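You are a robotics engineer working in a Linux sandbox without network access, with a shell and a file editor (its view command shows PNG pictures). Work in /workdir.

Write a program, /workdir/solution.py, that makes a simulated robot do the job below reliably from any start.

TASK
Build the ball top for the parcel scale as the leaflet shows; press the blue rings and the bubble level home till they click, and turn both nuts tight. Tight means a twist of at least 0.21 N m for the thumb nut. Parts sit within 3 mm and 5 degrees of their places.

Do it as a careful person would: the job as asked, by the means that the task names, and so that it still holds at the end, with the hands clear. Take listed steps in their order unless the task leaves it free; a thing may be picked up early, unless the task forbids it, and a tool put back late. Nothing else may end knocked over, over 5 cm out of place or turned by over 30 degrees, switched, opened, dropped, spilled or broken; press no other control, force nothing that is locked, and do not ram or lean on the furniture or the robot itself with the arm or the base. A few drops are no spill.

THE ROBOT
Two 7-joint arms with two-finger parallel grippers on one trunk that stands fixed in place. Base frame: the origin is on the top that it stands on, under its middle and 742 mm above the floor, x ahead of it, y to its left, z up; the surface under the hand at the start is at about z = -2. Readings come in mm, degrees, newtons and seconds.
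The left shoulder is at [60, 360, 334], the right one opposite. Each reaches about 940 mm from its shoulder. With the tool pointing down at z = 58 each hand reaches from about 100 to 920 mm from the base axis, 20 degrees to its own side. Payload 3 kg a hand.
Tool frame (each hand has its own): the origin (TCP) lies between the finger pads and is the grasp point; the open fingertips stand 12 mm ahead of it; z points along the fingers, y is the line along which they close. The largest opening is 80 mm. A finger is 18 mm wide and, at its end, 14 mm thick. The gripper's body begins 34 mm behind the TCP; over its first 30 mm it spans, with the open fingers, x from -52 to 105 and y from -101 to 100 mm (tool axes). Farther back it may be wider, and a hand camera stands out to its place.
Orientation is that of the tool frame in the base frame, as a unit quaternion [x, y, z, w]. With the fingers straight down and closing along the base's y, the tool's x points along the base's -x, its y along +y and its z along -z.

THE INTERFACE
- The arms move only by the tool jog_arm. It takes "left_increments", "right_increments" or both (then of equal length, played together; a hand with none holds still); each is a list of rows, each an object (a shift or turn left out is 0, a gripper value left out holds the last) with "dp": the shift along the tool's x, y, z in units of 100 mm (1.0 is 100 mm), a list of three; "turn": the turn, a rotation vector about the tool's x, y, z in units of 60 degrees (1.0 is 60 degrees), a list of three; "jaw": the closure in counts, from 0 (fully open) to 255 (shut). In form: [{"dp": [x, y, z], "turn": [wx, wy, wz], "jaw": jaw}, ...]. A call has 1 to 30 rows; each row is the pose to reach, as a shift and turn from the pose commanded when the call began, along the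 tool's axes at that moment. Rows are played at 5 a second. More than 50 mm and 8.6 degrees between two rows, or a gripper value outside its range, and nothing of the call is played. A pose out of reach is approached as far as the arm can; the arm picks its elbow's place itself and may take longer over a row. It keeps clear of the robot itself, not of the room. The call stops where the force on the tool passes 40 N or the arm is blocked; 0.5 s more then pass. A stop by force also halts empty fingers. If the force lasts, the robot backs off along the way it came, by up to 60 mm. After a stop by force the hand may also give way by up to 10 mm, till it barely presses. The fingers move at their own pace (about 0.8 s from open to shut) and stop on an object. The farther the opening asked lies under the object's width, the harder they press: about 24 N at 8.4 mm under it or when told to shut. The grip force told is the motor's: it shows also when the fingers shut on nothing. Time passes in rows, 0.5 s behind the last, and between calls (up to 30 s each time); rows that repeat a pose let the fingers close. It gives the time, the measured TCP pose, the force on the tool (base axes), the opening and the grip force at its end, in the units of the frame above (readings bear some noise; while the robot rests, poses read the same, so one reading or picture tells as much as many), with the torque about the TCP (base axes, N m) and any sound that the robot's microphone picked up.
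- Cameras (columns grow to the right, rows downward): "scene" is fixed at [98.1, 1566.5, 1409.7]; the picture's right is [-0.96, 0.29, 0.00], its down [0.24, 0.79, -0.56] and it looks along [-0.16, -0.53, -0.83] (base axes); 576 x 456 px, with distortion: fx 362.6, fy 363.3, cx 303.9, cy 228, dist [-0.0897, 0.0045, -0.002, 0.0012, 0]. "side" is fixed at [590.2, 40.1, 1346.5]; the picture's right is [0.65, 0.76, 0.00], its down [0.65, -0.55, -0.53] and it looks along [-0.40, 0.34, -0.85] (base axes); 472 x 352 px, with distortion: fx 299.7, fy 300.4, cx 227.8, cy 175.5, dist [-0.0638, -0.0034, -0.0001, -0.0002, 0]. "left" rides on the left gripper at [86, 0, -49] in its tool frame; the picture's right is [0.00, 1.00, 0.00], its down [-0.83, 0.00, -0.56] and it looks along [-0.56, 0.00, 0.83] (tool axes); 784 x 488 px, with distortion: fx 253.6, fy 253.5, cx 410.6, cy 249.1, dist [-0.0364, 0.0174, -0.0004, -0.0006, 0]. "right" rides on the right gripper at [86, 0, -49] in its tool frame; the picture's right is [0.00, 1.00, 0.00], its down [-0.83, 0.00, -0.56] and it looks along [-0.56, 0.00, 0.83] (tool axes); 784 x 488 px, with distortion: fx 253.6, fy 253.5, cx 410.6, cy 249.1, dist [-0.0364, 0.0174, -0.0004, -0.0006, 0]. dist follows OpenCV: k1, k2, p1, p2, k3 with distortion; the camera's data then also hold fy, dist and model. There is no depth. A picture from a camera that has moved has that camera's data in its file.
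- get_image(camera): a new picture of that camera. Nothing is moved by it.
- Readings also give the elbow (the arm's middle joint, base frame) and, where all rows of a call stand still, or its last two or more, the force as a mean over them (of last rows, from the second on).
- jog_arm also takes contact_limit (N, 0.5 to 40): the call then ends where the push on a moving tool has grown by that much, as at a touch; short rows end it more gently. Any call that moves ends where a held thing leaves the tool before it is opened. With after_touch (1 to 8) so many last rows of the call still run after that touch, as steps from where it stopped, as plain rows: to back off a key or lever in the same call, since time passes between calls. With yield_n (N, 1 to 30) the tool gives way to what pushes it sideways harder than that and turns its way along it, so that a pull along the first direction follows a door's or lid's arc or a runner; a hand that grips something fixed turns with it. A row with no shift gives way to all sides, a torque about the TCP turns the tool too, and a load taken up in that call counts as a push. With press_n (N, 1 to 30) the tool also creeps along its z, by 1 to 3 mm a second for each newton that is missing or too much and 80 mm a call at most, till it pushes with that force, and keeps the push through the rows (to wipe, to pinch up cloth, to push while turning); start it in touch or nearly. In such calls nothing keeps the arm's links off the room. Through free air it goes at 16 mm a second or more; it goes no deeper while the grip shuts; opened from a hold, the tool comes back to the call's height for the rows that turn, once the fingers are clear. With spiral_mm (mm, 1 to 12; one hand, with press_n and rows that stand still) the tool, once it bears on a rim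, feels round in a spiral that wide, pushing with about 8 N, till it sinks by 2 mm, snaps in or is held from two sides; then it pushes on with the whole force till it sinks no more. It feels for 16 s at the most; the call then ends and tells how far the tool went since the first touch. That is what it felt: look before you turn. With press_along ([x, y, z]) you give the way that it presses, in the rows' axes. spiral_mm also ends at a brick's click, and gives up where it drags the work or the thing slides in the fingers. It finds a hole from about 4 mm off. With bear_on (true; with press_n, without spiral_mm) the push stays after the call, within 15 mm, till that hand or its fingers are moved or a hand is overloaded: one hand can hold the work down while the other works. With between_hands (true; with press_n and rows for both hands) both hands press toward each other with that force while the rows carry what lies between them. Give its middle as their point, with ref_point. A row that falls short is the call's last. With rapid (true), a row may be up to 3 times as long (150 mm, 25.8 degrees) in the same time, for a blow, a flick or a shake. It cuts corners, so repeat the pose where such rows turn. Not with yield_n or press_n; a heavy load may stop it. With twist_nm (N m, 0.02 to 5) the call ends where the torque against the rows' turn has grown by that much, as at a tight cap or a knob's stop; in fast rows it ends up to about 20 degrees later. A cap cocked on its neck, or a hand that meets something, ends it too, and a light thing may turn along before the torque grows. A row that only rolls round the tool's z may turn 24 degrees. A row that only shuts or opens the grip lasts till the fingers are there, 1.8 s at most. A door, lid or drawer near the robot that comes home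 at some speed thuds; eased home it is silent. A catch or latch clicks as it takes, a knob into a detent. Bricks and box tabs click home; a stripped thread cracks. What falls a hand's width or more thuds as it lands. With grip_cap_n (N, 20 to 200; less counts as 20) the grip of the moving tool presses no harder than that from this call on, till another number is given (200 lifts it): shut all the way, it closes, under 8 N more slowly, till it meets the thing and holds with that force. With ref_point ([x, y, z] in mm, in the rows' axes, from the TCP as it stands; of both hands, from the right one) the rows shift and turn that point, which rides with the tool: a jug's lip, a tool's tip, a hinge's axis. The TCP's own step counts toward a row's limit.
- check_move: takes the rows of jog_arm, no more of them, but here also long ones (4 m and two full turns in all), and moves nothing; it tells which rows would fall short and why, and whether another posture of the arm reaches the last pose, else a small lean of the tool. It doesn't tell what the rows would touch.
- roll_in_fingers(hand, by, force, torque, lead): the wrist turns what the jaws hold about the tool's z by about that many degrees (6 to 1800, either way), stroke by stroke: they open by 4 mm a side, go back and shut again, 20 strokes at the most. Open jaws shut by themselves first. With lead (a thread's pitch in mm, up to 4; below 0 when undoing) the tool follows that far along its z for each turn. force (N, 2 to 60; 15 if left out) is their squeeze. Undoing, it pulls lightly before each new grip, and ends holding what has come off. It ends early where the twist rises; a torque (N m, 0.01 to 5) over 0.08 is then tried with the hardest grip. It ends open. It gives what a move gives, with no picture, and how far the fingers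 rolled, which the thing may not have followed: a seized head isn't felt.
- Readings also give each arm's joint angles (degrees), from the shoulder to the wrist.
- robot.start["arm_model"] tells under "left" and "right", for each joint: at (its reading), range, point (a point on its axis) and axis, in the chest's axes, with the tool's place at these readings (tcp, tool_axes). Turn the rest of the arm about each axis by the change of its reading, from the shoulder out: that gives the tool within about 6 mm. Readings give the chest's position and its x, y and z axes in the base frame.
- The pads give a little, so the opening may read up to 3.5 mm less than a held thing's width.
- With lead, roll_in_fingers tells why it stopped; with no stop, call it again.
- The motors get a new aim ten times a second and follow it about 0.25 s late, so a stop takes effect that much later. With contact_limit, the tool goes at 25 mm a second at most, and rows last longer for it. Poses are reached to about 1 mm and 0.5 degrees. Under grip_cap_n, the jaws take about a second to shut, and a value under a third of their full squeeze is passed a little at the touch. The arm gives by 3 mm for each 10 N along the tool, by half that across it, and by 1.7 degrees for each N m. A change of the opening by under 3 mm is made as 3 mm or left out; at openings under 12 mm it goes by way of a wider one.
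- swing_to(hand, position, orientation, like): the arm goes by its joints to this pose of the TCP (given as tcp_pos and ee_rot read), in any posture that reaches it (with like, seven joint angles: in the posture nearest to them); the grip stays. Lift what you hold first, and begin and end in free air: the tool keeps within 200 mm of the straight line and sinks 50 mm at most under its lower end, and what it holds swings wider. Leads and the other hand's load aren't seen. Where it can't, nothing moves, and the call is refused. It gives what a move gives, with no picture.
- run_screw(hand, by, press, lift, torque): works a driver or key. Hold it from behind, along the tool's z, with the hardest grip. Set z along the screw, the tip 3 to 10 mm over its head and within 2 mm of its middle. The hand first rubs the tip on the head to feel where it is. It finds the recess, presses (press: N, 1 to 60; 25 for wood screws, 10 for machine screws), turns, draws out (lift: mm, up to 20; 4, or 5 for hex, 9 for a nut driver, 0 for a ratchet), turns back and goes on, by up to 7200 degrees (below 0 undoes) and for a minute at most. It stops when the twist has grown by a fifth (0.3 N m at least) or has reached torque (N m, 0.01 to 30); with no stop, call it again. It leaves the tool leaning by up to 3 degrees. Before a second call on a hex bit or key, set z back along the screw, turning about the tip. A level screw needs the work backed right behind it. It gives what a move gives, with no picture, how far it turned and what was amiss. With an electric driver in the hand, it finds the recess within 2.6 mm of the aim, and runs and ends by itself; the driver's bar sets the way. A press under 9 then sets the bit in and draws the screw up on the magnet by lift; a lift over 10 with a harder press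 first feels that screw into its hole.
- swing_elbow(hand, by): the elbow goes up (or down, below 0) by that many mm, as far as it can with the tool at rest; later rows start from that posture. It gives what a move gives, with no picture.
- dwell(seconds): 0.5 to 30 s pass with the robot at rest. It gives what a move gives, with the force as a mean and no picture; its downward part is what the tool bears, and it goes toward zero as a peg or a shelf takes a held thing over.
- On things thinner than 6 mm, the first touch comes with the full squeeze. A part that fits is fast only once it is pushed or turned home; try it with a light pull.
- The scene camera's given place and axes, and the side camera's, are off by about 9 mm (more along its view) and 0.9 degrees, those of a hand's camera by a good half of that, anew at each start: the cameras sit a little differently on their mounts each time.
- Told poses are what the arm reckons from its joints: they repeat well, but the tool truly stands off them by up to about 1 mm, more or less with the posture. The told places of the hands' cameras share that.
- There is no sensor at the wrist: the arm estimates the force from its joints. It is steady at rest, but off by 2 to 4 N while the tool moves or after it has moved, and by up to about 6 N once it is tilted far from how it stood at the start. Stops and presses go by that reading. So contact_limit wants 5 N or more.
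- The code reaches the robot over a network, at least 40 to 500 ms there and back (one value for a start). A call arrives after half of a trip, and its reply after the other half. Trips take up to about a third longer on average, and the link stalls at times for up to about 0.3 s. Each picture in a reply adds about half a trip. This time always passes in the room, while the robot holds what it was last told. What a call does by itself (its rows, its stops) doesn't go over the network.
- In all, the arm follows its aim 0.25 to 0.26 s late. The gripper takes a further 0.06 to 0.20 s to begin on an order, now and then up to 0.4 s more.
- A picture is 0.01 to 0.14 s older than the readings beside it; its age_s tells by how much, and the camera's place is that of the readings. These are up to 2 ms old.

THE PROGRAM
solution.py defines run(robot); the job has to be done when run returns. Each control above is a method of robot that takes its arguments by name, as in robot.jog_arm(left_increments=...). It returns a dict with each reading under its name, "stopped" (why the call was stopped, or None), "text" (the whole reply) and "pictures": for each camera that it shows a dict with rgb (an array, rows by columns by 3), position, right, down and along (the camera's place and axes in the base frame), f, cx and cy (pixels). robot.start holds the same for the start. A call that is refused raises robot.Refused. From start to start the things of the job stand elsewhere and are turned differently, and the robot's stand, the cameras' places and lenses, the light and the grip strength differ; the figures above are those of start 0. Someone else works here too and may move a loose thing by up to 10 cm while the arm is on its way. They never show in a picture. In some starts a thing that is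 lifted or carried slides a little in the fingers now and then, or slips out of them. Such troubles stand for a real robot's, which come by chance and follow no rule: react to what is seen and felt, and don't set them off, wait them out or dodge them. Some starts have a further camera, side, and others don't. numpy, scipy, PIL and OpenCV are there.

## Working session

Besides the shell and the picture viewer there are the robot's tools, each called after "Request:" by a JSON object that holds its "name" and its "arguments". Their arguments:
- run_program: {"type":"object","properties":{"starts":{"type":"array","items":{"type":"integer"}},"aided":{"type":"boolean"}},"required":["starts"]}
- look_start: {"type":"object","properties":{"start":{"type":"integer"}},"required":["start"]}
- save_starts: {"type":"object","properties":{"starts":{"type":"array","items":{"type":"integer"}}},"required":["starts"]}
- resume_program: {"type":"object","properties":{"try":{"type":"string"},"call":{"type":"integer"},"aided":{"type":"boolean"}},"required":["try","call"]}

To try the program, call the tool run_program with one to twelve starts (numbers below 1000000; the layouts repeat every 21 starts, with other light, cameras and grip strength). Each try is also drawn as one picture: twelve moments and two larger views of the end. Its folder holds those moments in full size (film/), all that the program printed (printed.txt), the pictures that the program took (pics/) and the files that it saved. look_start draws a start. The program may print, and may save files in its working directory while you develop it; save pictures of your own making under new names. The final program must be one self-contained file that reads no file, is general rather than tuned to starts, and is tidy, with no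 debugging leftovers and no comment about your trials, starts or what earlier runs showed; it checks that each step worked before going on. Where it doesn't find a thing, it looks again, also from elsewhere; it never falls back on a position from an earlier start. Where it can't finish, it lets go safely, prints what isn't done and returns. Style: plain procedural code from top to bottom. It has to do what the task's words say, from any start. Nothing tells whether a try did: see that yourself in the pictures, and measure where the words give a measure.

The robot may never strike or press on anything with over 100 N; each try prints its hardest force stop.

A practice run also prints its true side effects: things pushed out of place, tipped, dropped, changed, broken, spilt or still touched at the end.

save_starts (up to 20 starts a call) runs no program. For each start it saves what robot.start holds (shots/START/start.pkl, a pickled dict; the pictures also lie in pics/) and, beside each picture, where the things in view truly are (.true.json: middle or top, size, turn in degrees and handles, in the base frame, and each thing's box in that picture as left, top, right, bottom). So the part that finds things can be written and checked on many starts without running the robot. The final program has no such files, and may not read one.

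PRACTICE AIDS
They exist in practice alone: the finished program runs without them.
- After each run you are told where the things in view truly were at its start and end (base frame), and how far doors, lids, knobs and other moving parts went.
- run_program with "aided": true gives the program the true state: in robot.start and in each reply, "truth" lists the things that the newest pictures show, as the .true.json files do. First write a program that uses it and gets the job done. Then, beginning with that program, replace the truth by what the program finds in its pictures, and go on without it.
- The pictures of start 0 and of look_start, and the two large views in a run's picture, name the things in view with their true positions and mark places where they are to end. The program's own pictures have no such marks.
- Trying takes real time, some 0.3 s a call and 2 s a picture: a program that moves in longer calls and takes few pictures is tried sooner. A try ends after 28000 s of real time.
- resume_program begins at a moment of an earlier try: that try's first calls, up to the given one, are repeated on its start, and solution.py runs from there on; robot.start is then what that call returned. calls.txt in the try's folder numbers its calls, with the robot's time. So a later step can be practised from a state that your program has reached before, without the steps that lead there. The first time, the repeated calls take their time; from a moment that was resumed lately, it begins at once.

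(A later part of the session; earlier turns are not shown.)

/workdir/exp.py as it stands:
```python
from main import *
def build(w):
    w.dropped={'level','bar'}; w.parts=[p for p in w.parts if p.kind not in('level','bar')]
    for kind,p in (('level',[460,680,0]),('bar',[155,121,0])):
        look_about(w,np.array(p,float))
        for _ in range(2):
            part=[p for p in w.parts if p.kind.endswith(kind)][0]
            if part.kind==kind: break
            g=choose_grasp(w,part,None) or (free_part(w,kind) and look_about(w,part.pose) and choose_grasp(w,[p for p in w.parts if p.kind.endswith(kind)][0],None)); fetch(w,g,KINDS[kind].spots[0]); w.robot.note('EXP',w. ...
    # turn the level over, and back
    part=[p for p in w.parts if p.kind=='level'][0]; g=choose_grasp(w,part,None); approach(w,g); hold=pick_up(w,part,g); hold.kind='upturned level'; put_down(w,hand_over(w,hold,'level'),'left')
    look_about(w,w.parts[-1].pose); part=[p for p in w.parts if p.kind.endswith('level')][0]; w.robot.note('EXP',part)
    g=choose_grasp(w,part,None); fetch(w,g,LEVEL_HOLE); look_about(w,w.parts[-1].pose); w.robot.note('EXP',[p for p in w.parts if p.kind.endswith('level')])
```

```bash
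cd /workdir && cat src/80_place.py src/85_shift.py src/90_run.py
```

```text
# ---------------------------------------------------------------- setting in

def see_held(w, hold, view):
    """Measures anew how the part lies in the fingers, where it may have slid, and masks it in the picture.

    A ball's outline is too faint to tell its distance, so it is only looked for across the line of sight.
    """
    expected, bar = held_pose(hold, view.tool), hold.kind == "bar"
    shifts = shift_grid(5, 0.5, 8) @ turn([0, 0, expected[3]]).T
    if hold.kind == "ball":
        shifts = shift_grid(0, 0, 5)[:, 2:] * unit(np.cross(view.tool[0] - camera_pose(view)[0], view.tool[1][:, 1]))
    pose, fit = likeliest_shift(hold.kind, [view], expected, shifts, 0.5 if hold.kind == "ball" else 3)
    if fit > 0.2:
        if hold.kind != "ball":
            pose = fit_part(hold.kind, [view], pose, (2, 1, 2, 0.01 + 0.3 * bar, 0.01 + bar), (3 + 3 * bar, 2))[0]
        vars(hold).update(vars(make_hold(hold.kind, hold.hand, pose, view.tool)))
        note_load(w, hold)
    w.robot.note("   held", hold.kind, round(fit, 2), (pose - expected)[:3] @ pose_axes(expected), (pose - expected)[3:])
    ahead = w.load[hold.hand][w.load[hold.hand][:, 0] < CAMERA_IN_TOOL[0] + 30]
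    corners = project(view, view.tool[0] + ahead @ view.tool[1].T).clip(-2000, 3000)
    cv2.fillConvexPoly(view.clear, cv2.convexHull(np.rint(corners).astype(np.int32)), 0)


def track_platter(w, views):
    """Measures the platter's pose anew, also if someone has moved it; gives how far it has moved, or None."""
    pose, share = fit_platter(w, views, w.platter, (3, 3, 1, 2, 0.001))
    w.robot.note("   platter", round(share, 2), pose[:4] - w.platter[:4])
    if share < (0.4 if np.abs(pose[:4] - w.platter[:4]).max() < 2 else 0.55):
        pose = spot_platter(w, views[0], 0.6, 3)
        if pose is None:
            return None
    moved = np.abs(pose[:4] - w.platter[:4]).max()
    w.platter, w.bench = pose, pose[2] - PLATTER_TOP
    if moved > 3:
        note_obstacles(w)
    return moved


def bring_over(w, hold, spot):
    """Carries a part to just above its spot and lines it up by eye; tells whether that worked."""
    hand, entry = hold.hand, KINDS[hold.kind].entry
    for _ in range(3):
        plan = plan_setting(w, hold, spot)
        if not plan or not swing(w, hand, plan.joints):
            return False
        for go, height in ((move, 18), (steer, 10), (steer, 4)):
            if height > 4:
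                view = take_picture(w, hand)
                see_held(w, hold, view)
                moved = track_platter(w, [view])
                if moved is None:
                    return False
                if moved > 8:
                    break
            place, axes = tool_for(hold, on_platter(w, spot, entry + height), w.platter[3] + plan.yaw)
            if not go(w, hand, place, axes, speed=3 * height + 10) or not holding(w, hold):
                return False
        else:
            w.robot.note("   off", (held_pose(hold, pose_of(w, hand))[:3] - on_platter(w, spot, entry)) @ pose_axes(held_pose(hold, pose_of(w, hand))))
            return True
    return False


def push_till_click(w, hand):
    """Pushes down from a touch, harder each time, with no more travel than the arm's give and the click take up."""
    for force in (12, 20, 30):
        if not w.clicked:
            feel_down(w, hand, 2.5 + 0.25 * force, speed=5, force=force)
    return w.clicked


def lower(w, hold, lowest):
    """Lowers a held part, on past passing touches, till its base is that low or it rests; gives how low it got."""
    for _ in range(4):
        before = base_height(w, hold)
        if before < lowest + 1 or feel_down(w, hold.hand, before - lowest) or base_height(w, hold) > before - 1.5:
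            break
    w.robot.note("   base", round(base_height(w, hold), 1))
    return base_height(w, hold)


def insert(w, hold):
    """Lowers a lined-up part into its place, feeling for the way in where it catches; tells whether it went in."""
    lowest = release_height(hold)
    inside = lowest + (8 if hold.kind in ("cup", "nut") else 4)
    for reach in (3, 4, 3, None):
        if lower(w, hold, lowest) < inside or w.clicked:
            return holding(w, hold)
        if not reach or hold.kind == "ball" or not holding(w, hold):
            break
        play(w, hold.hand, [{}] * 8, press_n=4, spiral_mm=reach, press_along=(-hold.axes[:, 2]).tolist())
        if base_height(w, hold) < inside + 1.4 * (hold.kind == "nut"):
            return holding(w, hold)
    return False


def press_home(w, hand, kind, spot):
    """Presses on a ring or the level with the fingertips; tells whether it clicked."""
    axes = tool_axes(heading(-w.aim[hand][1][:, 0]))
    top = on_platter(w, spot, KINDS[kind].seat + KINDS[kind].height + FINGERTIP)
    move(w, hand, top + 16 * UP, axes, speed=60)
    set_opening(w, hand, 25 if kind == "ring" else 0)
    steer(w, hand, top + 8 * UP, axes, speed=30)
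    feel_down(w, hand, 12, speed=5)
    push_till_click(w, hand)
    w.robot.note("   fingertips", w.clicked, pose_of(w, hand)[0] - top)
    move(w, hand, top + HOVER * UP, axes, speed=100)
    return w.clicked


def roll_room(w, hand):
    """How far the tool can roll about its axis from here, backward and forward."""
    (place, axes), room = w.aim[hand], []
    for way in (-1, 1):
        joints, angle = joints_of(w, hand), 0
        while angle < 360:
            rolled = axes @ turn([0, 0, way * (angle + 10)])
            joints, reached = solve_joints(hand, joints, place, rolled, 4)
            spare = np.minimum(joints - JOINT_RANGE[0], JOINT_RANGE[1] - joints)[0]
            if (not reached or (spare < [3, 3, 3, 2, 3, 3, 20]).any()
                    or arm_gap(w, hand, joints, joints_of(w, OTHER[hand]), JOG_MARGIN) < 7
                    or hand_room(w, place[None], rolled[None], hand_outline(NUT_OPENING)[FINGER_POINTS:]) < 2):
                break
            angle += 10
        room.append(angle)
    return room


def roll(w, hand, angle, step=22.0, sink=0.0, **options):
    """Rolls the tool about its axis, clockwise from above, by a step a row."""
    count = min(int(abs(angle) / step) + 1, 30)
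    return play(w, hand, [{"dp": [0, 0, sink * k / count / 100], "turn": [0, 0, angle * k / count / 60]}
                          for k in range(1, count + 1)], **options)


def start_thread(w, hold, angle):
    """Turns a nut about its own axis, however it lies in the fingers, with a light push."""
    turns = np.linspace(0, -angle * hold.axes[:, 2], int(angle / 8) + 2)[1:]
    shifts = [hold.offset - turn(vector) @ hold.offset - hold.axes[:, 2] for vector in turns]
    play(w, hold.hand, [{"dp": (shift / 100).tolist(), "turn": (vector / 60).tolist()}
                        for shift, vector in zip(shifts, turns)], twist_nm=0.4)


def stroke(w, hand, angle, step, limit):
    """Turns the gripped nut and lets go; tells whether it resisted with the limit or let the fingers slip."""
    roll(w, hand, angle, step, twist_nm=limit)
    resisted, loaded = "torque grew" in w.reading["text"], w.reading[hand + "_moment"][2]
    set_opening(w, hand, NUT_OPENING)
    w.robot.note("   stroke", angle, resisted, round(loaded - w.reading[hand + "_moment"][2], 2))
    return resisted or abs(loaded - w.reading[hand + "_moment"][2]) > 1.2 * TIGHT


def tighten(w, hold):
    """Runs a nut down its stud stroke by stroke till it is tight; tells whether it is."""
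    hand, nut = hold.hand, KINDS["nut"]
    home = np.append(held_pose(hold, pose_of(w, hand))[:2], w.bench + nut.seat + nut.grip)
    turned = min(roll_room(w, hand)[1], 160)
    start_thread(w, hold, turned)
    set_opening(w, hand, NUT_OPENING)
    while turned < 11 * 360:
        move(w, hand, home + max(5 - turned / 360, -0.5) * UP, tool_axes(heading(-w.aim[hand][1][:, 0])))
        roll(w, hand, -(roll_room(w, hand)[0] // 30 * 30 or 20))
        angle = max(roll_room(w, hand)[1], 20)
        if grip(w, hand) < nut.width - 4:
            break
        if stroke(w, hand, angle, 22, 1.4 * TIGHT) and turned > 3.5 * 360:
            roll(w, hand, -min(roll_room(w, hand)[0], 60))
            grip(w, hand)
            if stroke(w, hand, 30, 3, 1.7 * TIGHT):
                return True
        turned += angle
    return False


def bulge(view, pose):
    """By how much the middle of a ball's place outshines what is round it; the flat floor of an empty cup doesn't."""
    chart = make_chart(pose, 10, 0.5)
    grey, distance = flatten(view, chart, pose[2] + GLINT_HEIGHT)[0].mean(2), np.hypot(*(chart.points - pose[:2]).T)
    return grey[distance < 6].max() / (np.percentile(grey[(distance > 7.5) & (distance < 9)], 90) + 1) - 1


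def in_place(w, kind, spot, views):
    """Whether the pictures show a part of that kind on its spot."""
    pose = seat_pose(w, kind, spot)
    if not views:
        return False
    if kind == "ball":
        score = np.median([bulge(view, pose) for view in views])
    elif kind == "bar":
        score = likeliest_shift(kind, views, pose, shift_grid(2, 2, 0), 3)[1]
    else:
        score = max(part_score(kind, views, make_chart(pose, 30, 1.25), pose[2] + rise)[20:29, 20:29].max()
                    for rise in ((0, 4, 8) if kind == "nut" else (0,)))
    w.robot.note("   check", kind, spot, round(score, 2))
    return score > 0.42


def set_in(w, hold, spot):
    """Puts a held part in its place, makes it fast and lets go; tells whether that felt and looks right."""
    hand, kind, w.clicked = hold.hand, KINDS[hold.kind], False
    if not bring_over(w, hold, spot):
        return False
    done = insert(w, hold)
    if done:
        w.robot.note("   in", (held_pose(hold, pose_of(w, hand))[:3] - on_platter(w, spot, 0)) @ pose_axes(held_pose(hold, pose_of(w, hand))))
        if hold.kind in CLICKING:
            done = push_till_click(w, hand)
        if hold.kind == "nut":
            done = tighten(w, hold)
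        let_go(w, hand, kind.width + 9)
    shift_by(w, hand, (kind.entry + HOVER - base_height(w, hold)) * UP, speed=100 if done else 50)
    if not done:
        return False
    view = take_picture(w, hand)
    track_platter(w, [view])
    return w.clicked or in_place(w, hold.kind, spot, [view])


def make_fast(w, kind, spot):
    """Presses home or tightens a part that already lies on its spot; tells whether it is fast."""
    if kind != "nut" and (kind not in CLICKING or w.clicked):
        return True
    plan = plain_setting(w, kind, spot)
    if not plan or not approach(w, plan):
        return False
    track_platter(w, [take_picture(w, plan.hand)])
    if kind in CLICKING:
        return press_home(w, plan.hand, kind, spot)
    move(w, plan.hand, plan.place + 7 * UP, speed=16, contact_limit=8)
    grip(w, plan.hand)
    tight = holding(w, plan.hold) and tighten(w, plan.hold)
    let_go(w, plan.hand, NUT_OPENING)
    withdraw(w, plan)
    return tight


# ---------------------------------------------------------------- making room round the platter

def awkwardness(w, shifts):
    """For each shift of the platter, by how much its spots lie out of easy reach and its studs too near the robot."""
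    spots = np.array([on_platter(w, spot)[:2] for spot in STUDS + [BAR_SPOT] + CUP_HOLES])[:, None] + shifts
    radii = np.array([np.linalg.norm(spots - shoulder(hand)[:2], axis=2) for hand in SIDE])
    crowding = np.maximum(250 - radii.min(0), 185 - np.linalg.norm(spots, axis=2))[:3]
    return np.maximum(335 - radii, radii - 770).min(0).clip(0).sum(0) + 2 * crowding.clip(0).sum(0)


def swept(w, points, shift, margin):
    """Which of the points on the bench the platter passes over in a straight shift."""
    return np.any([platter_footprint(w, points - step, margin) for step in np.linspace(0, shift, 25)[1:]], 0)


def in_the_way(w, shift):
    return [part for part in w.parts
            if swept(w, (part.pose[:3] + part_outline(part.kind) @ pose_axes(part.pose).T)[:, :2], shift, 6).any()]


def plan_shift(w):
    """The shift of the platter that is most worth its trouble; it may be none at all."""
    shifts = make_chart(np.zeros(2), 320, 10).points.reshape(-1, 2)
    costs = awkwardness(w, shifts) + np.linalg.norm(shifts, axis=1) / 10
    barred = map_points()[(w.room > 0) | (np.abs(map_points() @ w.wall[0] - w.front + 30) < CELL)]
    barred = barred[platter_footprint(w, barred, 340) & ~platter_footprint(w, barred, 10)]
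    least, best = awkwardness(w, np.zeros((1, 2)))[0] - 60, np.zeros(2)
    for k in np.argsort(costs):
        if costs[k] < least and not swept(w, barred, shifts[k], 8).any():
            cost = costs[k] + sum(25 if part.kind in ("ball", "bar") else 12 for part in in_the_way(w, shifts[k]))
            if cost < least:
                least, best = cost, shifts[k]
    return best


def slide_plans(w, shift):
    """The ways in which a hand, with its fingers in two of the holes, can take the platter through a shift."""
    for hand, pair, way, pitch in product(SIDE, HANDLES, (1, -1), (0, 12, -12, 24, -24)):
        first, second = (on_platter(w, spot, PLATTER_TOP + 20) for spot in pair[::way])
        axes = tool_axes(heading(second - first) + 90, pitch)[None]
        place = (first + second) / 2 - axes[:, :, 2] * [4, 4, 0]
        cost = abs(pitch) / 6 + sum(cramp(w, place + share * shift, axes, WEB_OPENING) for share in (0.5, 1))
        plan = best_pose(w, hand, place, axes, cost, WEB_OPENING, HOVER)
        if plan:
            joints = plan.joints[None]
            for _ in range(4):
                joints, cost = rate_postures(w, hand, joints, np.linspace(0, shift / 4, 5)[1:], 1)
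                plan.cost += cost[0] / 2
            if plan.cost < COLLISION:
                yield plan


def slide_platter(w, shift):
    """Puts the fingers into two holes of the platter and slides it over the bench."""
    plan = min(slide_plans(w, shift), key=lambda option: option.cost, default=None)
    if not plan or not approach(w, plan):
        return
    hand, before = plan.hand, w.platter[:3]
    moved = track_platter(w, [take_picture(w, hand)])
    if moved is None or moved > 4:
        return
    steer(w, hand, plan.place + w.platter[:3] - before, plan.axes, speed=60)
    if feel_down(w, hand, 20, speed=6, force=10) and grip(w, hand) > 55:
        start = pose_of(w, hand)[0]
        shift_by(w, hand, shift, speed=40)
        w.platter[:2] += (pose_of(w, hand)[0] - start)[:2]
    let_go(w, hand, plan.opening)
    shift_by(w, hand, LIFT * UP, speed=60)
    track_platter(w, [take_picture(w, hand)])
    note_obstacles(w)


# ---------------------------------------------------------------- the job

def new_world(robot):
    w = SimpleNamespace(robot=robot, reading=robot.start, bench=-4.0, random=np.random.default_rng(0),
                        mount={hand: np.zeros(6) for hand in SIDE}, load={hand: np.zeros((0, 3)) for hand in SIDE},
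                        clicked=False, built=[], parts=[], misses=[], dropped=set(), wall=None, rest_inward=0,
                        tall=np.zeros(MAP_SHAPE, np.float32), reserved=np.zeros(MAP_SHAPE, bool))
    w.aim = {hand: pose_of(w, hand) for hand in SIDE}
    w.dead_ends = {hand: [] for hand in SIDE}
    w.bracket = {hand: told_bracket(w, hand) for hand in SIDE}
    return w


def take_stock(w):
    """Surveys the bench, and takes the platter and the parts out of the room's map, since they will move."""
    list_parts(w, survey(w), w.platter, 540)
    points = map_points()
    w.front = min(pose[:2] @ w.wall[0] for pose in [w.platter] + [part.pose for part in w.parts])
    covered = np.any([platter_footprint(w, points, 10)] + [footprint(p.kind, p.pose, points, 8) for p in w.parts], 0)
    w.room[((w.room < 3.5) | covered) & (w.tall == 0) & (w.room < WALL_HEIGHT)] = 0
    count, labels = cv2.connectedComponents(np.uint8(w.room > 0))
    sizes = np.bincount(labels[grow(np.uint8(covered), 24) == 0], minlength=count)
    w.room[(sizes[labels] < 4) & (w.room < 45)] = 0
    note_obstacles(w)


def look_about(w, middle, reach=260.0):
    """Finds the platter and the loose parts round a place anew; gives the pictures."""
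    hand, bearing = w.main, heading(middle[:3] - shoulder(w.main))
    use_hand(w, hand)
    set_opening(w, hand, 80)
    views = [look_at(w, hand, middle, 290, bearing + yaw, slant)
             for yaw, slant in ((0, 4), (-70, 22), (-25, 26), (25, 26), (70, 22))]
    views = list(filter(None, views))
    if views:
        track_platter(w, views)
        list_parts(w, views, middle, reach)
        note_obstacles(w)
    w.robot.note("   looked about", len(views), [k for k in KINDS if missing(w, k)], [(p.kind, *p.pose[:3].round().tolist(), round(float(p.score), 2)) for p in w.parts if p.score < 0.7 or p.pose[2] > 10])
    return views


def choose_part(w, kind, spot):
    """The grasp of the part of a kind that is easiest to get, or None; the resting arm may have to turn for it."""
    best, parts = None, sorted((part for part in w.parts if part.kind.endswith(kind)), key=lambda part: -part.score)
    for bearing in (0, 45, None):
        w.rest_inward = bearing
        for part in parts if bearing is None or plain_setting(w, kind, spot) else ():
            grasp = None if best and best.cost < 5 else choose_grasp(w, part, spot)
            if grasp:
                grasp.cost += 10 * misses(w, part)
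                best = grasp if not best or grasp.cost < best.cost else best
        if best:
            break
    return best


def search_bench(w):
    """Finds the platter and all the loose parts anew."""
    use_hand(w, w.main)
    set_opening(w, w.main, 80)
    views = look_closely(w)
    if views:
        track_platter(w, views[3:] + views[:3])
        list_parts(w, views, w.platter, 680)
        note_obstacles(w)
    w.robot.note("   looked everywhere", len(views), [k for k in KINDS if missing(w, k)], [(p.kind, *p.pose[:3].round().tolist(), round(float(p.score), 2)) for p in w.parts if p.score < 0.7 or p.pose[2] > 10])


def fetch(w, grasp, spot):
    """Picks up a part and sets it in, or else puts it where it is easier to take; tells whether it is in."""
    kind = grasp.part.kind.split()[-1]
    w.robot.note("STEP", grasp.part.kind.replace("fallen ", "F").replace("upturned ", "U"), spot, grasp.part.pose[:3], grasp.hand, round(grasp.cost, 1), grasp.direct, grasp.opening, "pitch", round(np.degrees(np.arcsin(grasp.axes[2, 0]))), *grasp.dbg)
    if not approach(w, grasp):
        return False
    hold = pick_up(w, grasp.part, grasp)
    w.misses.append(grasp.part.pose[:3])
    if hold and hold.kind == kind and grasp.direct and set_in(w, hold, spot):
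        return True
    if hold and hold.kind in LYING and abs(hold.axes[0, 2]) > 0.1:
        reckon_upright(w, hold)
    if hold and hold.kind not in (kind, *LYING):
        hold = hand_over(w, hold, kind)
    if hold and holding(w, hold):
        setting = plain_setting(w, kind, spot)
        if any(holding(w, hold) and put_down(w, hold, setting.hand if setting else w.main) for _ in range(3)):
            if grasp.direct:
                look_about(w, w.platter)
            return False
        if holding(w, hold):
            raise Unfinished(f"there is no way on with the {kind}")
    w.robot.note("FAILED")
    w.dropped.add(kind)
    released = hold and not len(w.load[hold.hand])
    w.load = {hand: np.zeros((0, 3)) for hand in SIDE}
    if not released:
        look_about(w, pose_of(w, hold.hand)[0] if hold else grasp.part.pose)
    return False


def move_aside(w, part):
    """Puts a loose part on a free patch of the bench; tells whether there was a way to try that."""
    grasp = choose_grasp(w, part, None)
    if grasp:
        fetch(w, grasp, KINDS[part.kind.split()[-1]].spots[0])
    return bool(grasp)


def free_part(w, kind):
    """Moves a loose part that crowds one of that kind; tells whether there was one that could be taken."""
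    return any(footprint(other.kind, other.pose, part.pose[:2], KINDS[kind].radius + 30) and move_aside(w, other)
               for part, other in product(w.parts, w.parts) if part.kind.endswith(kind) and other is not part)


def make_room(w):
    """Slides the platter to where the hands can get at all its spots, after moving the loose parts out of its way."""
    for _ in range(9):
        shift = plan_shift(w)
        blockers = in_the_way(w, shift)
        w.robot.note("SHIFT", shift, [(p.kind, p.pose[:2].round()) for p in blockers], awkwardness(w, np.array([0 * shift, shift])).round())
        if not shift.any():
            break
        w.reserved = swept(w, map_points(), shift, 45)
        if not blockers:
            slide_platter(w, np.append(shift, 0))
        elif not any(move_aside(w, part) for part in blockers):
            break
    w.reserved[:] = False


def build_step(w, kind, spot):
    """Gets one part in. While one of its kind is missing, that may lie on this very spot, or anywhere on the bench."""
    w.dead_ends, w.clicked = {hand: [] for hand in SIDE}, False
    for _ in range(10):
        if missing(w, kind) and in_place(w, kind, spot, look_about(w, w.platter)):
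            if make_fast(w, kind, spot):
                return
        else:
            if missing(w, kind):
                search_bench(w)
            grasp = choose_part(w, kind, spot)
            if not grasp and not any(w.dead_ends.values()) and not free_part(w, kind):
                raise Unfinished(f"no {kind} is in sight and in reach")
            if not grasp:
                w.dead_ends = {hand: [] for hand in SIDE}
            elif fetch(w, grasp, spot):
                return
    raise Unfinished(f"the {kind} wouldn't go in")


def build(w):
    w.robot.save(w)
    make_room(w)
    for kind in KINDS:
        for spot in KINDS[kind].spots:
            if not any(part.kind == kind and part.spot == spot for part in w.built):
                w.robot.save(w)
                build_step(w, kind, spot)
                w.built.append(SimpleNamespace(kind=kind, spot=spot))


def stand_clear(w):
    """Sets down what a hand still holds, right where it is, and takes the arms away."""
    for hand in SIDE:
        if len(w.load[hand]):
            place = w.aim[hand][0]
            feel_down(w, hand, place[2] - w.bench)
            let_go(w, hand, w.reading[hand + "_opening"] + 9)
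            move(w, hand, place, speed=80)
        park(w, hand)


def run(robot):
    w = new_world(robot)
    try:
        take_stock(w)
        build(w)
        print("The ball top is built.")
    except (Unfinished, robot.Refused) as reason:
        lacking = {kind: len(KINDS[kind].spots) - sum(part.kind == kind for part in w.built) for kind in KINDS}
        print(f"Not finished: {reason}. Not fitted:", ", ".join(f"{n} x {kind}" for kind, n in lacking.items() if n))
    stand_clear(w)
```

```bash
cd /workdir && cat src/60_parts.py; cat t78.py; cat ld.py; cat log.py; cat sm.py; cat strip.py
```

```text
# ---------------------------------------------------------------- finding the parts

def ramp(values, none, full):
    return np.clip((values - none) / (full - none), 0, 1)


def glint_score(views, chart, z):
    """How steadily a small bright glint shows at height z; a ball has one from every side."""
    score, total = 0, 0.05
    for view in views:
        size = 2 * int(2600 / (camera_pose(view)[0][2] - z)) + 3
        grey = np.float32(view.rgb).min(2)
        glint = cv2.morphologyEx(grey, cv2.MORPH_TOPHAT, np.ones((size, size)))
        glint, weight = flatten(view, chart, z, ramp(glint, 15, 50) * ramp(grey, 120, 170))
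        near = cv2.dilate(glint, cv2.getStructuringElement(cv2.MORPH_ELLIPSE, (5, 5)))
        body = band_mean(flatten(view, chart, z, grey)[0], chart, 5, 9)
        alone = ramp(band_mean(glint, chart, 8, 14), 0.35, 0.1) * ramp(body, 175, 150) * ramp(body, 55, 80)
        score, total = score + weight * near * alone, total + weight
    return cv2.GaussianBlur(score / total, (0, 0), 1.2)


def part_score(kind, views, chart, base):
    """For each cell, from 0 to 1, how much it looks as if a round part stood there on that base height."""
    if kind == "ball":
        return np.max([glint_score(views, chart, base + z) for z in (19, 25)], 0)
    colour, edges, seen = blend(views, chart, base + KINDS[kind].height)
    grey = colour.mean(2) + 8
    red, green, blue = np.moveaxis(colour, 2, 0) / grey
    plain = ramp(np.ptp(colour, axis=2) / grey, 0.4, 0.2)
    if kind == "fallen cup":
        busy = band_mean(np.abs(blend(views, chart, base + 28)[1]), chart, 0, 18)
        return 5 * busy * band_mean(plain, chart, 0, 20) ** 3
    if kind.endswith("ring"):
        tint = ramp(blue - red, 0.15, 0.4)
        shape = np.minimum(circle_score(edges, chart, 11.3), circle_score(edges, chart, 20))
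        return shape * band_mean(tint, chart, 13, 18) * ramp(band_mean(tint, chart, 0, 5), 1.0, 0.7)
    if kind == "nut":
        face = band_mean(grey, chart, 5, 11)
        dark = ramp(face / band_mean(grey, chart, 18, 23), 1.0, 0.8) * ramp(face, 120, 95)
        even = ramp(band_mean(np.abs(edges), chart, 6.5, 11), 0.58, 0.36)
        holed = ramp(band_mean(grey, chart, 0, 3) / face, 1.15, 1.0)
        return circle_score(edges, chart, 14.3) * dark * even * holed * band_mean(plain, chart, 0, 12)
    if kind == "upturned nut":
        return band_mean(ramp(green - blue, 0.2, 0.4), chart, 4.5, 8) * band_mean(plain, chart, 10.5, 13.5)
    if kind in LYING:
        contrast = band_mean(grey, chart, 0, 8) / band_mean(grey, chart, 18, 23)
        blob = ramp(contrast, 1.1, 1.5) if kind == "fallen level" else ramp(contrast, 0.9, 0.5)
        return blob * band_mean(plain, chart, 0, 8) * band_mean(seen > 0.01, chart, 0, 23) ** 5
    if kind == "level":
        tint = ramp(green - blue, 0.1, 0.25) * ramp(green - red, -0.05, 0.02)
        return band_mean(tint, chart, 2, 6) * (1 - band_mean(tint, chart, 11, 16))
    collar = np.minimum(circle_score(edges, chart, 13), circle_score(edges, chart, 16.5))
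    flange = circle_score(blend(views, chart, base + 23)[1], chart, 19)
    metal = ramp(band_mean(grey, chart, 13.5, 16) / band_mean(grey, chart, 22, 26), 0.7, 0.9)
    return (collar + np.minimum(collar, flange)) / 1.5 * metal * band_mean(plain, chart, 0, 17) ** 3


def bar_poses(views, chart, base):
    """The poses of the long orange patches of about the bar's size."""
    colour = blend(views, chart, base + 20)[0]
    red, green, blue = np.moveaxis(colour, 2, 0) / (colour.mean(2) + 8)
    orange = cv2.morphologyEx(np.uint8((red - blue > 0.6) & (green - blue > 0.15)), cv2.MORPH_CLOSE, np.ones((5, 5)))
    for outline in cv2.findContours(orange.T.copy(), cv2.RETR_EXTERNAL, cv2.CHAIN_APPROX_NONE)[0]:
        middle, sides, yaw = cv2.minAreaRect(outline)
        if abs(max(sides) * chart.step - 2 * BAR_HALF) < 45 and 10 < min(sides) * chart.step < 60:
            middle = chart.points[0, 0] + np.array(middle) * chart.step
            yield np.array([*middle, base, yaw + 90 * (sides[0] < sides[1]), 0])


def lying_contour(kind, eye):
    """The rims and flanks that show of a round part on its side; a cup's polish adds streaks along it."""
    pose, stack = LYING[kind]
    eye = (eye - pose[:3]) @ pose_axes(pose)
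    pieces = [circle((0, 0, z), radius, int(8 + 2 * radius)) for radius, *ends in stack for z in set(ends)]
    for radius, bottom, top in stack:
        graze = np.degrees(np.arccos(radius / max(np.hypot(*eye[:2]), radius)))
        angles = [-graze, graze] + [-30, -10, 10, 30] * (kind == "fallen cup")
        for flank in turn(np.outer(heading(eye) + np.array(angles), UP))[..., 0] * radius:
            pieces.append(line(flank + bottom * UP, flank + top * UP, int(top - bottom) // 2))
    contour = np.vstack(pieces)
    x, y, z = (contour[:, :1] + unit(eye - contour[:, :1]) * np.arange(1, 30)[:, None]).T
    hidden = [(np.hypot(x, y) < radius - 0.1) & (z > bottom) & (z < top) for radius, bottom, top in stack]
    return placed(contour[~np.any(hidden, (0, 1))], pose)


def part_contour(kind, eye):
    """The edges of a part that show from the eye, in the part's own frame."""
    if kind in LYING:
        return lying_contour(kind, eye)
    if KINDS[kind].length:
        top, foot = (rectangle((BAR_HALF, KINDS[kind].radius), z, (30, 12)) for z in (KINDS[kind].height, 0))
        return np.vstack([top[np.abs(facing(top, eye) - 0.1) > 0.1], foot[facing(foot, eye) > 0.05]]
                         + [circle((x, 0, 26), 3.5, 16) for x in (-BAR_HOLE, BAR_HOLE) if kind == "bar"])
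    if kind == "ball":
        sight = unit(eye - 12.5 * UP)
        across = unit(np.cross(sight, [1, 0, 0]))
        return circle((0, 0, 0), 12.55) @ np.array([across, np.cross(sight, across), sight]) + [12.5 * UP, 0 * UP]
    rims = [(circle((0, 0, z), radius, int(8 + 2 * radius)), half) for radius, z, half in KINDS[kind].rims]
    return np.vstack([rim[half * facing(rim, eye) >= 0.25 * (half > 0)] for rim, half in rims])


def fit_part(kind, views, pose, spread, reaches):
    return fit_pose(views, lambda eye: part_contour(kind, eye), pose, spread, reaches)


def likeliest_shift(kind, views, pose, shifts, spread):
    return best_shift(views, lambda eye: part_contour(kind, eye), pose, shifts, spread)


def footprint(kind, pose, points, margin=0.0):
    """Which of the points on the bench a part covers."""
    local = np.abs((points - pose[:2]) @ turn([0, 0, pose[3]])[:2, :2])
    if KINDS[kind].length:
        return (local < [KINDS[kind].length / 2 + margin, KINDS[kind].radius + margin]).all(-1)
    return np.hypot(local[..., 0], local[..., 1]) < KINDS[kind].radius + margin


def ball_rise(views, pose):
    """How far a ball lies over its supposed base, from where the lines of sight through its glint meet."""
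    chart, normal, pull = make_chart(pose, 10, 0.5), 0.01 * np.eye(3), np.zeros(3)
    for view in views:
        rgb, weight = flatten(view, chart, pose[2] + GLINT_HEIGHT)
        grey = rgb.min(2).ravel()
        glint = np.average(chart.points.reshape(-1, 2), 0, np.maximum(2 * grey - grey.max() - np.median(grey), 1e-9))
        sight = unit(camera_pose(view)[0] - pose[:3])
        across = weight.min() * (np.eye(3) - np.outer(sight, sight))
        normal, pull = normal + across, pull + across[:, :2] @ (glint - pose[:2])
    return np.clip(np.linalg.solve(normal, pull)[2], 0, 9)


def sight_of(view, pose):
    """How well a picture shows a place; about 1 from 300 mm above it."""
    return flatten(view, make_chart(pose, 20, 2.5), pose[2], view.clear)[1].mean()


def greenness(views, point):
    """How much greener than blue a point looks in the picture where it does so most."""
    return max(sample(view.rgb, project(view, point[None, None]))[0, 0] @ [0, 1, -1] for view in views)


def measure_part(kind, views, pose, score):
    """A part with its pose, from the pictures that show it best, and scored anew by how well its contour fits."""
    sights = np.array([sight_of(view, pose) for view in views])
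    near = [views[k] for k in np.argsort(-sights)[:8 if kind == "ball" else 5] if sights[k] >= sights.max() / 8]
    if kind == "ball":
        pose = likeliest_shift(kind, near, pose + [0, 0, ball_rise(near, pose), 0, 0], shift_grid(6, 6, 0), 5)[0]
    elif kind == "bar":
        shifts = (shift_grid(16, 10, 16, step=2) + 16 * UP) @ pose_axes(pose).T
        tried = [(shape, *likeliest_shift(shape, near, pose + [0, 0, 0, 0, tilt], shifts, 20))
                 for shape in ("bar", "fallen bar") for tilt in range(-18, 19, 6)]
        fits = [(shape, fit_part(shape, near, guess, (4, 4, 4, 6, 6), (4, 3, 2, 2))[0])
                for shape, guess, _ in sorted(tried, key=lambda found: -found[2])[:6]]
        kind, pose = max(fits, key=lambda found: likeliest_shift(found[0], near, found[1], np.zeros((1, 3)), 1)[1])
    elif kind in LYING:
        shifts = shift_grid(KINDS[kind].radius + 1, KINDS[kind].radius + 1, 0, step=1)
        tried = [likeliest_shift(kind, near, pose + [0, 0, 0, yaw, 0], shifts, 60) for yaw in range(0, 360, 12)]
        pose = fit_part(kind, near, max(tried, key=lambda found: found[1])[0], (2, 2, 1, 10, 0.01), (2, 2))[0]
    else:
        pose = fit_part(kind, near, pose, (4, 4, 1, 6, 0.01), (3, 2, 2))[0]
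    fit = likeliest_shift(kind, near[:5], pose, shift_grid(1, 1, 0), 5)[1]
    if kind == "fallen level":
        foot, top = placed(placed(line((0, 0, -10), (0, 0, 30), 2), LYING[kind][0]), pose)[:, 0]
        if greenness(near, foot) > greenness(near, top):
            pose = np.array([*(foot + top - pose[:3])[:2], pose[2], pose[3] + 180, 0])
    score = fit if kind.endswith("bar") else 3.6 * fit if kind == "fallen cup" else 0.35 * score + 0.9 * fit
    return SimpleNamespace(kind=kind, pose=pose, score=score)


def spot_parts(w, kind, views, chart, base, free, count):
    """The likeliest parts of a kind on the free cells of a chart; after a drop they may lie another way up."""
    if kind == "bar":
        rough = [(pose, 1) for pose in bar_poses(views, chart, base)]
    else:
        score = part_score(kind, views, chart, base) * free
        if not KINDS[kind].spots:
            score *= band_mean(w.room[cells(chart.points)] < 3, chart, 0, KINDS[kind].radius + 3) ** 3
        places, scores = peaks(score, chart, 1.4 * KINDS[kind].radius, count + 4)
        rough = [(np.array([*place, base, 0, 0]), score) for place, score in zip(places, scores)]
    shapes = [kind] + LOOKALIKES[kind] * (kind.split()[-1] in w.dropped)
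    found = [max((measure_part(shape, views, pose, score) for shape in shapes),
                 key=lambda part: part.score + 0.07 * (part.kind == kind))
             for pose, score in rough if score > LEAST_SCORE]
    w.robot.note("   spotted", kind, round(base), [(*p[:2].round().tolist(), round(float(s), 2)) for p, s in rough], [(p.kind, p.pose.round().tolist(), round(float(p.score), 2)) for p in found]) if " " in kind or kind in w.dropped else 0
    found = [part for part in found if part.score > (LEAST_SCORE if KINDS[kind].spots else LEAST_FALLEN_SCORE)]
    return sorted(found, key=lambda part: -part.score)[:count]


def misses(w, part):
    """How often picking up has failed at a part's place."""
    return sum(np.linalg.norm(place - part.pose[:3]) < 8 for place in w.misses)


def missing(w, kind):
    """How many parts of a kind are neither built in nor surely located."""
    sure = [part for part in w.parts if misses(w, part) < 2]
    return max(len(KINDS[kind].spots) - sum(part.kind.endswith(kind) for part in sure + w.built), 0)


def list_parts(w, views, middle, reach):
    """Renews the list of the loose parts round a place: on the bench, and else fallen over or onto the platter."""
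    chart = make_chart(middle, reach + 25, 1.25)
    free = (w.room[cells(chart.points)] < 70) & (np.abs(chart.points - middle[:2]).max(2) < reach)
    for x, y, z, radius in FIXED_SPHERES[FIXED_SPHERES[:, 2] < 50]:
        free &= np.linalg.norm(chart.points - [x, y], axis=2) > radius + 24
    w.parts = [part for part in w.parts
               if np.abs(part.pose[:2] - middle[:2]).max() > reach - KINDS[part.kind].length / 2
               or misses(w, part) > 1 or sum(sight_of(view, part.pose) for view in views) < 1]
    for part in w.parts:
        free &= ~footprint(part.kind, part.pose, chart.points, 8)
    for part in w.built:
        free &= ~footprint(part.kind, seat_pose(w, part.kind, part.spot), chart.points, 12 * (part.kind == "nut"))
    work = work_heights(w, [])
    beside = [SimpleNamespace(**{**vars(view), "clear": view.clear * clear_sight(w, view, work, 24)}) for view in views]
    for base, area, seen in ((0, ~platter_footprint(w, chart.points, 8), beside if w.dropped else views),
                             (PLATTER_TOP, platter_footprint(w, chart.points, 0), views)):
        for kind in LOOKALIKES:
            count = missing(w, kind.split()[-1])
            for part in spot_parts(w, kind, seen, chart, w.bench + base, free & area, count) if count else ():
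                w.parts.append(part)
                free &= ~footprint(part.kind, part.pose, chart.points, 8)


def work_heights(w, loose):
    """A height map of the platter with all that is built in, and of some loose parts."""
    points = map_points()
    heights = PLATTER_TOP * platter_footprint(w, points, 1)
    for stud in STUDS:
        heights[np.linalg.norm(points - on_platter(w, stud)[:2], axis=2) < 5] = STUD_TOP
    for part in w.built:
        part.pose = seat_pose(w, part.kind, part.spot)
    for part in loose + w.built:
        covered = footprint(part.kind, part.pose, points, 1)
        heights[covered] = np.maximum(heights[covered], part.pose[2] - w.bench + KINDS[part.kind].height)
    return heights


def note_obstacles(w, but=None):
    """Renews the height map from the room, the robot's body, the platter and all the parts but one."""
    heights = np.maximum(w.room, work_heights(w, [part for part in w.parts if part is not but])).clip(2.5)
    points = map_points()
    for x, y, length, width, rounding, top in BODY_BLOCKS:
        heights[np.linalg.norm((np.abs(points - [x, y]) - [length, width]).clip(0), axis=2) < rounding] = top - w.bench
    set_obstacles(w, heights)
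from t77 import *
w.robot.note=print; w.dropped={'level','nut','cup','ring'}
def go(w,vs,p,kinds):
    w.robot.note=print; w.dropped=set(kinds); t=time.time(); w.parts=[q for q in w.parts if np.linalg.norm(q.pose[:2]-p[:2])<200 or q.kind not in kinds]; list_parts(w,vs,np.array(p),260); print('==',time.time()-t,[(q.kind,q.pose.round().tolist(),round(float(q.score),2)) for q in w.parts if q.kind.split()[-1] in kinds])
go(w,G['nut'][1],G['nut'][0],['level'])
d='runs/044_start126'; w=state(d,637); w.parts=[]; go(w,[pic(d,i,w)[1] for i in range(149,154)],[463,696,0],['nut'])
w.parts=[]; go(w,[pic(d,i,w)[1] for i in range(157,162)],[456,385,0],['nut'])
w.parts=[]; go(w,[pic(d,i,w)[1] for i in range(162,167)],w.platter,['nut'])
w.parts=[]; vs=[pic(d,i,w)[1] for i in range(167,187)]; go(w,vs,w.platter,['nut'])
vs=[pic(d,i,w)[1] for i in range(157,167)]+vs[8:18]
show([cv2.resize(flatten(v,make_chart(np.array([519,495]),40,.5),w.bench+10)[0],(200,200))*1.4 for v in vs],5)
"""dev: load a run's views"""
import pickle,glob,cv2,numpy as np,time,sys
from main import *
from tr import truth
import main
_s=pickle.load(open('/workdir/shots/0/start.pkl','rb')); _b={h:told_bracket(SimpleNamespace(reading=_s),h) for h in SIDE}; _tb=main.told_bracket
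main.told_bracket=lambda w,h: _tb(w,h) if h in (w.reading.get('pictures') or {}) else _b[h]
np.set_printoptions(precision=2,suppress=True,linewidth=170)
def load(d,count=None):
    meta=pickle.load(open(d+'/meta.pkl','rb'))[:count]
    f=sorted(glob.glob(d+'/pics/*left.png')+glob.glob(d+'/pics/*right.png'),key=lambda s:int(s.split('/')[-1].split('_')[0])); f=[x for x in f if '/000_' not in x]
    w=new_world(SimpleNamespace(start=meta[0]['reading'])); views=[]
    for m,x in zip(meta,f):
        w.reading=m['reading']; h=m['hand']
        v=make_view(w,h,dict(m['pic'],rgb=cv2.imread(x)[:,:,::-1])); v.meta=m; v.file=x; views.append(v)
    return w,views
def show(ims,cols=1,name='a',sc=1):
    ims=[np.clip(i,0,255).astype(np.uint8) for i in ims]; ims=[np.dstack([i]*3) if i.ndim==2 else i for i in ims]
    ims+=[ims[0]*0]*(-len(ims)%cols)
    im=np.vstack([np.hstack(ims[i:i+cols]) for i in range(0,len(ims),cols)])[:,:,::-1]
    cv2.imwrite(f'v/{name}.png',cv2.resize(im,None,fx=sc,fy=sc,interpolation=cv2.INTER_AREA if sc<1 else cv2.INTER_CUBIC))
def ready(d):
    w,V=load(d)
    for v in V:
        w.platter=spot_platter(w,v)
        if w.platter is not None: break
    w.platter=fit_platter(w,V,w.platter,(20,20,20,20,.001),calibrate=True)[0]; w.bench=w.platter[2]-30
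    return w,V
def hcol(H): return cv2.applyColorMap(np.clip(np.sqrt(np.maximum(H,0))*13,0,255).astype(np.uint8),cv2.COLORMAP_TURBO)[...,::-1]*(H>0)[...,None]
def roomim(w,H=None,step=2,u=(-300,520),v=750):
    H=w.room if H is None else H
    U,Vv=np.meshgrid(np.arange(u[1],u[0],-step),np.arange(v,-v,-step),indexing='ij')
    P=w.platter[:2]+np.stack([U,Vv],-1)@turn([0,0,w.ahead])[:2,:2].T
    im=hcol(H)
    if 0:
        L=np.zeros(MAP_SHAPE,bool); L[cells(w.dbg[1])]=1; im[L&(H<=0)]=70
    return np.ascontiguousarray(im[cells(P)])
def world(d,fresh=False):
    "the state after the survey, cached"
    import os
    w,V=load(d,34); n=[i for i,v in enumerate(V) if camera_pose(v)[0][2]<300]; V=V[:n[0]] if n else V; w.reading=V[-1].meta["reading"]
    hi=[v for v in V if camera_pose(v)[0][2]>450]; low=[v for v in V if camera_pose(v)[0][2]<=450]; f=d+'/world.pkl'
    if os.path.exists(f) and not fresh:
        s=pickle.load(open(f,'rb')); w.mount['left'][:]=s.pop('m'); w.__dict__.update(s)
        for v in V: mask_robot(v); v.clear=clear_sight(w,v,w.tall,50)
    else:
        measure_mount(V[:1])
        for v in V:
            w.platter=spot_platter(w,v)
            if w.platter is not None: break
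        w.ahead=(w.platter[3]+60)%90-60; w.main='left'
        w.platter=fit_platter(w,hi,w.platter,(20,20,20,20,.001),calibrate=True)[0]; print(d,'high',w.platter,w.mount['left'])
        measure_room(w,V); print('    all',w.platter,w.mount['left'],'tall',w.tall.max())
        pickle.dump(dict(m=w.mount['left'],**{k:getattr(w,k) for k in 'platter ahead main bench room tall wall'.split()}),open(f,'wb'))
    return w,low,hi
def state(d,n=None):
    import zlib
    ns=sorted(int(f.split('state')[-1][:-2]) for f in glob.glob(d+'/state*.z')); k=max(x for x in ns if n is None or x<=n)
    s=pickle.loads(zlib.decompress(open(f'{d}/state{k}.z','rb').read())); w=new_world(SimpleNamespace(start=s['reading'],note=lambda *a:None)); w.__dict__.update(s); return w
_meta={}
def metas(d):
    if d not in _meta:
        f=sorted(glob.glob(d+'/pics/*left.png')+glob.glob(d+'/pics/*right.png'),key=lambda s:int(s.split('/')[-1].split('_')[0])); f=[x for x in f if '/000_' not in x]
        M=pickle.load(open(d+'/meta.pkl','rb')); _meta[d]=list(zip(M,f[len(f)>len(M):]))
    return _meta[d]
def pic(d,i,w=None):
    m,x=metas(d)[i]; w=w or state(d,m['n']-1); w.reading=m['reading']
    v=make_view(w,m['hand'],dict(m['pic'],rgb=cv2.imread(x)[:,:,::-1])); v.meta=m; return w,v
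def overlay(v,pts,sc=1,col=(255,0,0),im=None):
    if im is None: im=cv2.resize(np.clip(np.float32(v.rgb)*(.6+.4*v.clear[...,None]),0,255).astype(np.uint8),None,fx=sc,fy=sc,interpolation=cv2.INTER_CUBIC)
    for p in (project(v,pts)+.5)*sc-.5:
        if abs(p).max()<1e4: cv2.circle(im,tuple(np.rint(p*16).astype(int)),16,col,-1,cv2.LINE_AA,4)
    return im
def events(d):
    "(picture index, kind, spot, following note) for the pictures of the steps"
    L=open(d+'/log.txt').read().split('\n'); kind=None
    for i,l in enumerate(L):
        if l.startswith('STEP'): kind=l.split()[1]; spot=eval(l[l.index('('):l.index(')')+1])
        if ' pic ' in l and kind: yield int(l.split()[2]),kind,spot,(L[i+1].split()+[''])[0]
"""dev: logging proxy round the robot; saves views with readings"""
import numpy as np, pickle, time
np.set_printoptions(precision=1,suppress=True,linewidth=200)
class Log:
    def __init__(s,robot):
        s._r=robot; s.Refused=robot.Refused; s.start=robot.start
        if 'left_tcp_pos' not in s.start: s.start=robot.dwell(seconds=.5)
        s.last=s.start; s.f=open('log.txt','w'); s.n=0; s.t0=time.time(); s.meta=[]
    def note(s,*a): print(*a,file=s.f,flush=True)
    def save(s,w):
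        import zlib
        d={k:v for k,v in w.__dict__.items() if k not in('robot','hand_maps','arm_map')}; d['reading']={k:v for k,v in w.reading.items() if k!='pictures'}
        open(f'state{s.n}.z','wb').write(zlib.compress(pickle.dumps(d),1)); s.note('saved',s.n)
    def __getattr__(s,name):
        def call(**kw):
            s.n+=1
            h=kw.get('hand') or kw.get('camera') or ('left' if 'left_increments' in kw else 'right')
            try: r=getattr(s._r,name)(**kw)
            except s.Refused as e: s.n-=1; s.note(s.n,name,h,'REFUSED',e,np.array(kw.get('position',0)),np.array(kw.get('like',0))); raise
            if name=='get_image':
                p=r['pictures'][h]
                s.meta.append(dict(n=s.n,hand=h,pic={k:v for k,v in p.items() if k!='rgb'},reading={k:v for k,v in s.last.items() if k.startswith(('left_','right_'))},truth=r.get('truth')))
                pickle.dump(s.meta,open('meta.pkl','wb')); s.note(s.n,'pic',len(s.meta)-1,h)
            elif h+'_tcp_pos' in r:
                s.last=r
                extra=[l.replace('the commanded pose','cp').replace('the force on the tool','F')[:110] for l in r['text'].split('\n') if not l.startswith(('left_','right_','chest','time','head','left joints','right joints','stops so far'))]
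                s.note(s.n,f"{r['time']:.0f}s/{time.time()-s.t0:.0f}",name[:5],h[0],*[f'{k[:5]}={v}' for k,v in kw.items() if isinstance(v,(int,float))],np.array(r[h+'_tcp_pos']),'F',np.array(r[h+'_wrist_force']).round().astype(int),'Mz',r[h+'_moment'][2],'op',r[h+'_opening'],'q',np.round(r[h+'_joint angles']).astype(int),
                       ('dq %.0f'%np.abs(np.array(kw['like'])-r[h+'_joint angles']).max()) if 'like' in kw else '',*extra)
            return r
        return call
def restore(w,f,keep=('reading',)):
    import zlib
    w.__dict__.update({k:v for k,v in pickle.loads(zlib.decompress(open(f,'rb').read())).items() if k not in keep})
"""sm.py NNN... : one-glance summary of runs"""
import sys,glob,re,numpy as np
for a in sys.argv[1:]:
  for d in sorted(glob.glob(f'runs/{a}*')):
    o=[]; st=[]
    for l in open(d+'/log.txt'):
        t=l.split(); n=t[0]
        if n=='STEP': m=re.search(r'\] (\w)\w+ ([\d.]+) (\w+) \S+ pitch (\S+)',l); o.append('|'+t[1][:2]+('R' if m[1]=='r' else '')+(m[4] if m[4]!='0' else '')+('~' if m[3]=='False' else ''))
        elif n=='FAILED': o.append(f' FAIL@{last}')
        elif n=='check': o.append(f'({t[-1]})' if t[-1][-1]!=')' and float(t[-1])<.6 else '')
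        elif n=='looked': o.append(' look'+t[1][0])
        elif n=='fingertips': o.append(' tips'+t[1][0])
        elif n=='stroke':
            st.append(int(t[1]))
            if t[2]=='True' or abs(float(t[3]))>.25: o.append(f' {sum(st)}:{t[2][0]}{t[3]}')
        elif n=='held':
            v=np.array(re.findall(r'-?[\d.]+',l)[1:],float)
            if np.abs(v).max()>2: o.append(f' held{v.round().astype(int)}')
        elif n.isdigit():
            last=n
            if 'left the tool' in l: o.append(f' SLIP@{n}')
            if 'thud' in l: o.append(f' THUD@{n}')
            if 'spira=' in l: o.append('s')
            if 'out of reach' in l: o.append(f' SHORT@{n}')
            if 'passed' in l or 'blocked' in l: o.append(f' HIT@{n}')
        elif n not in('saved','spotted','platter','seen','off','in','base'): o.append(' '+' '.join(t[:3]))
        if n=='STEP': st=[]
    print(d[5:],re.sub(' +',' ',''.join(o)))
"""dev: main.py without its debugging lines -> final.py"""
import re
s=open('main.py').read()
s=s.replace('w.dbg, depth, normal =','_, depth, normal =')
s='\n'.join(l for l in s.split('\n') if not re.match(r'\s*(w\.robot\.(note|save)\(|best\.dbg\b)',l))
assert 'dbg' not in s and '.note(' not in s
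compile(s,'final','exec'); open('final.py','w').write(s)
for i,l in enumerate(s.split('\n'),1):
    if len(l)>120: print(i,len(l),l.strip()[:70])
print(s.count('\n'),'lines')
```

```bash
cd /workdir && mv exp.py exp_old2.py; grep -l "STEP Fcup" runs/0[34]*/log.txt; for f in $(grep -l "STEP Fcup" runs/0[34]*/log.txt); do echo $f; grep -n -B14 "STEP Fcup" $f | grep -E "pic|spotted|STEP|looked" | cut -c1-200 | head -12; done; cat t77.py | head -20
```

```text
runs/039_start15/log.txt
runs/040_start33/log.txt
runs/039_start15/log.txt
112-172 pic 17 left
116:STEP Fcup (80, -52) [672.  586.5  -6.9] left 26.1 False 50.0 pitch -24 [  0   0  20   0 180] 0 [np.int64(1), np.int64(3)] [ 0.  0. 80.]
runs/040_start33/log.txt
279-213 pic 61 left
283:STEP Fcup (80, -52) [354.6 863.5  -2.6] left 19.9 False 50.0 pitch -24 [  0   0  20  -2 180] 0 [np.int64(4), np.int64(4)] [ 0.  0. 80.]
from ld import *
d='runs/045_start22'; w=state(d); L=open(d+'/log.txt').read().split('\n'); G={}
for i,l in enumerate(L):
    if l.startswith('EXP') and '[' in l: G[l.split()[1]]=(np.array(l[l.index('[')+1:-1].split(),float),[pic(d,int(x.split()[2]),w)[1] for x in [x for x in L[i:] if ' pic ' in x][:5]])
if __name__=='__main__':
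    show([cv2.resize(flatten(v,make_chart(p,130 if k=='bar' else 40,.5),w.bench+10)[0],(240,240))*1.4 for k,(p,vs) in G.items() for v in vs],5)
```

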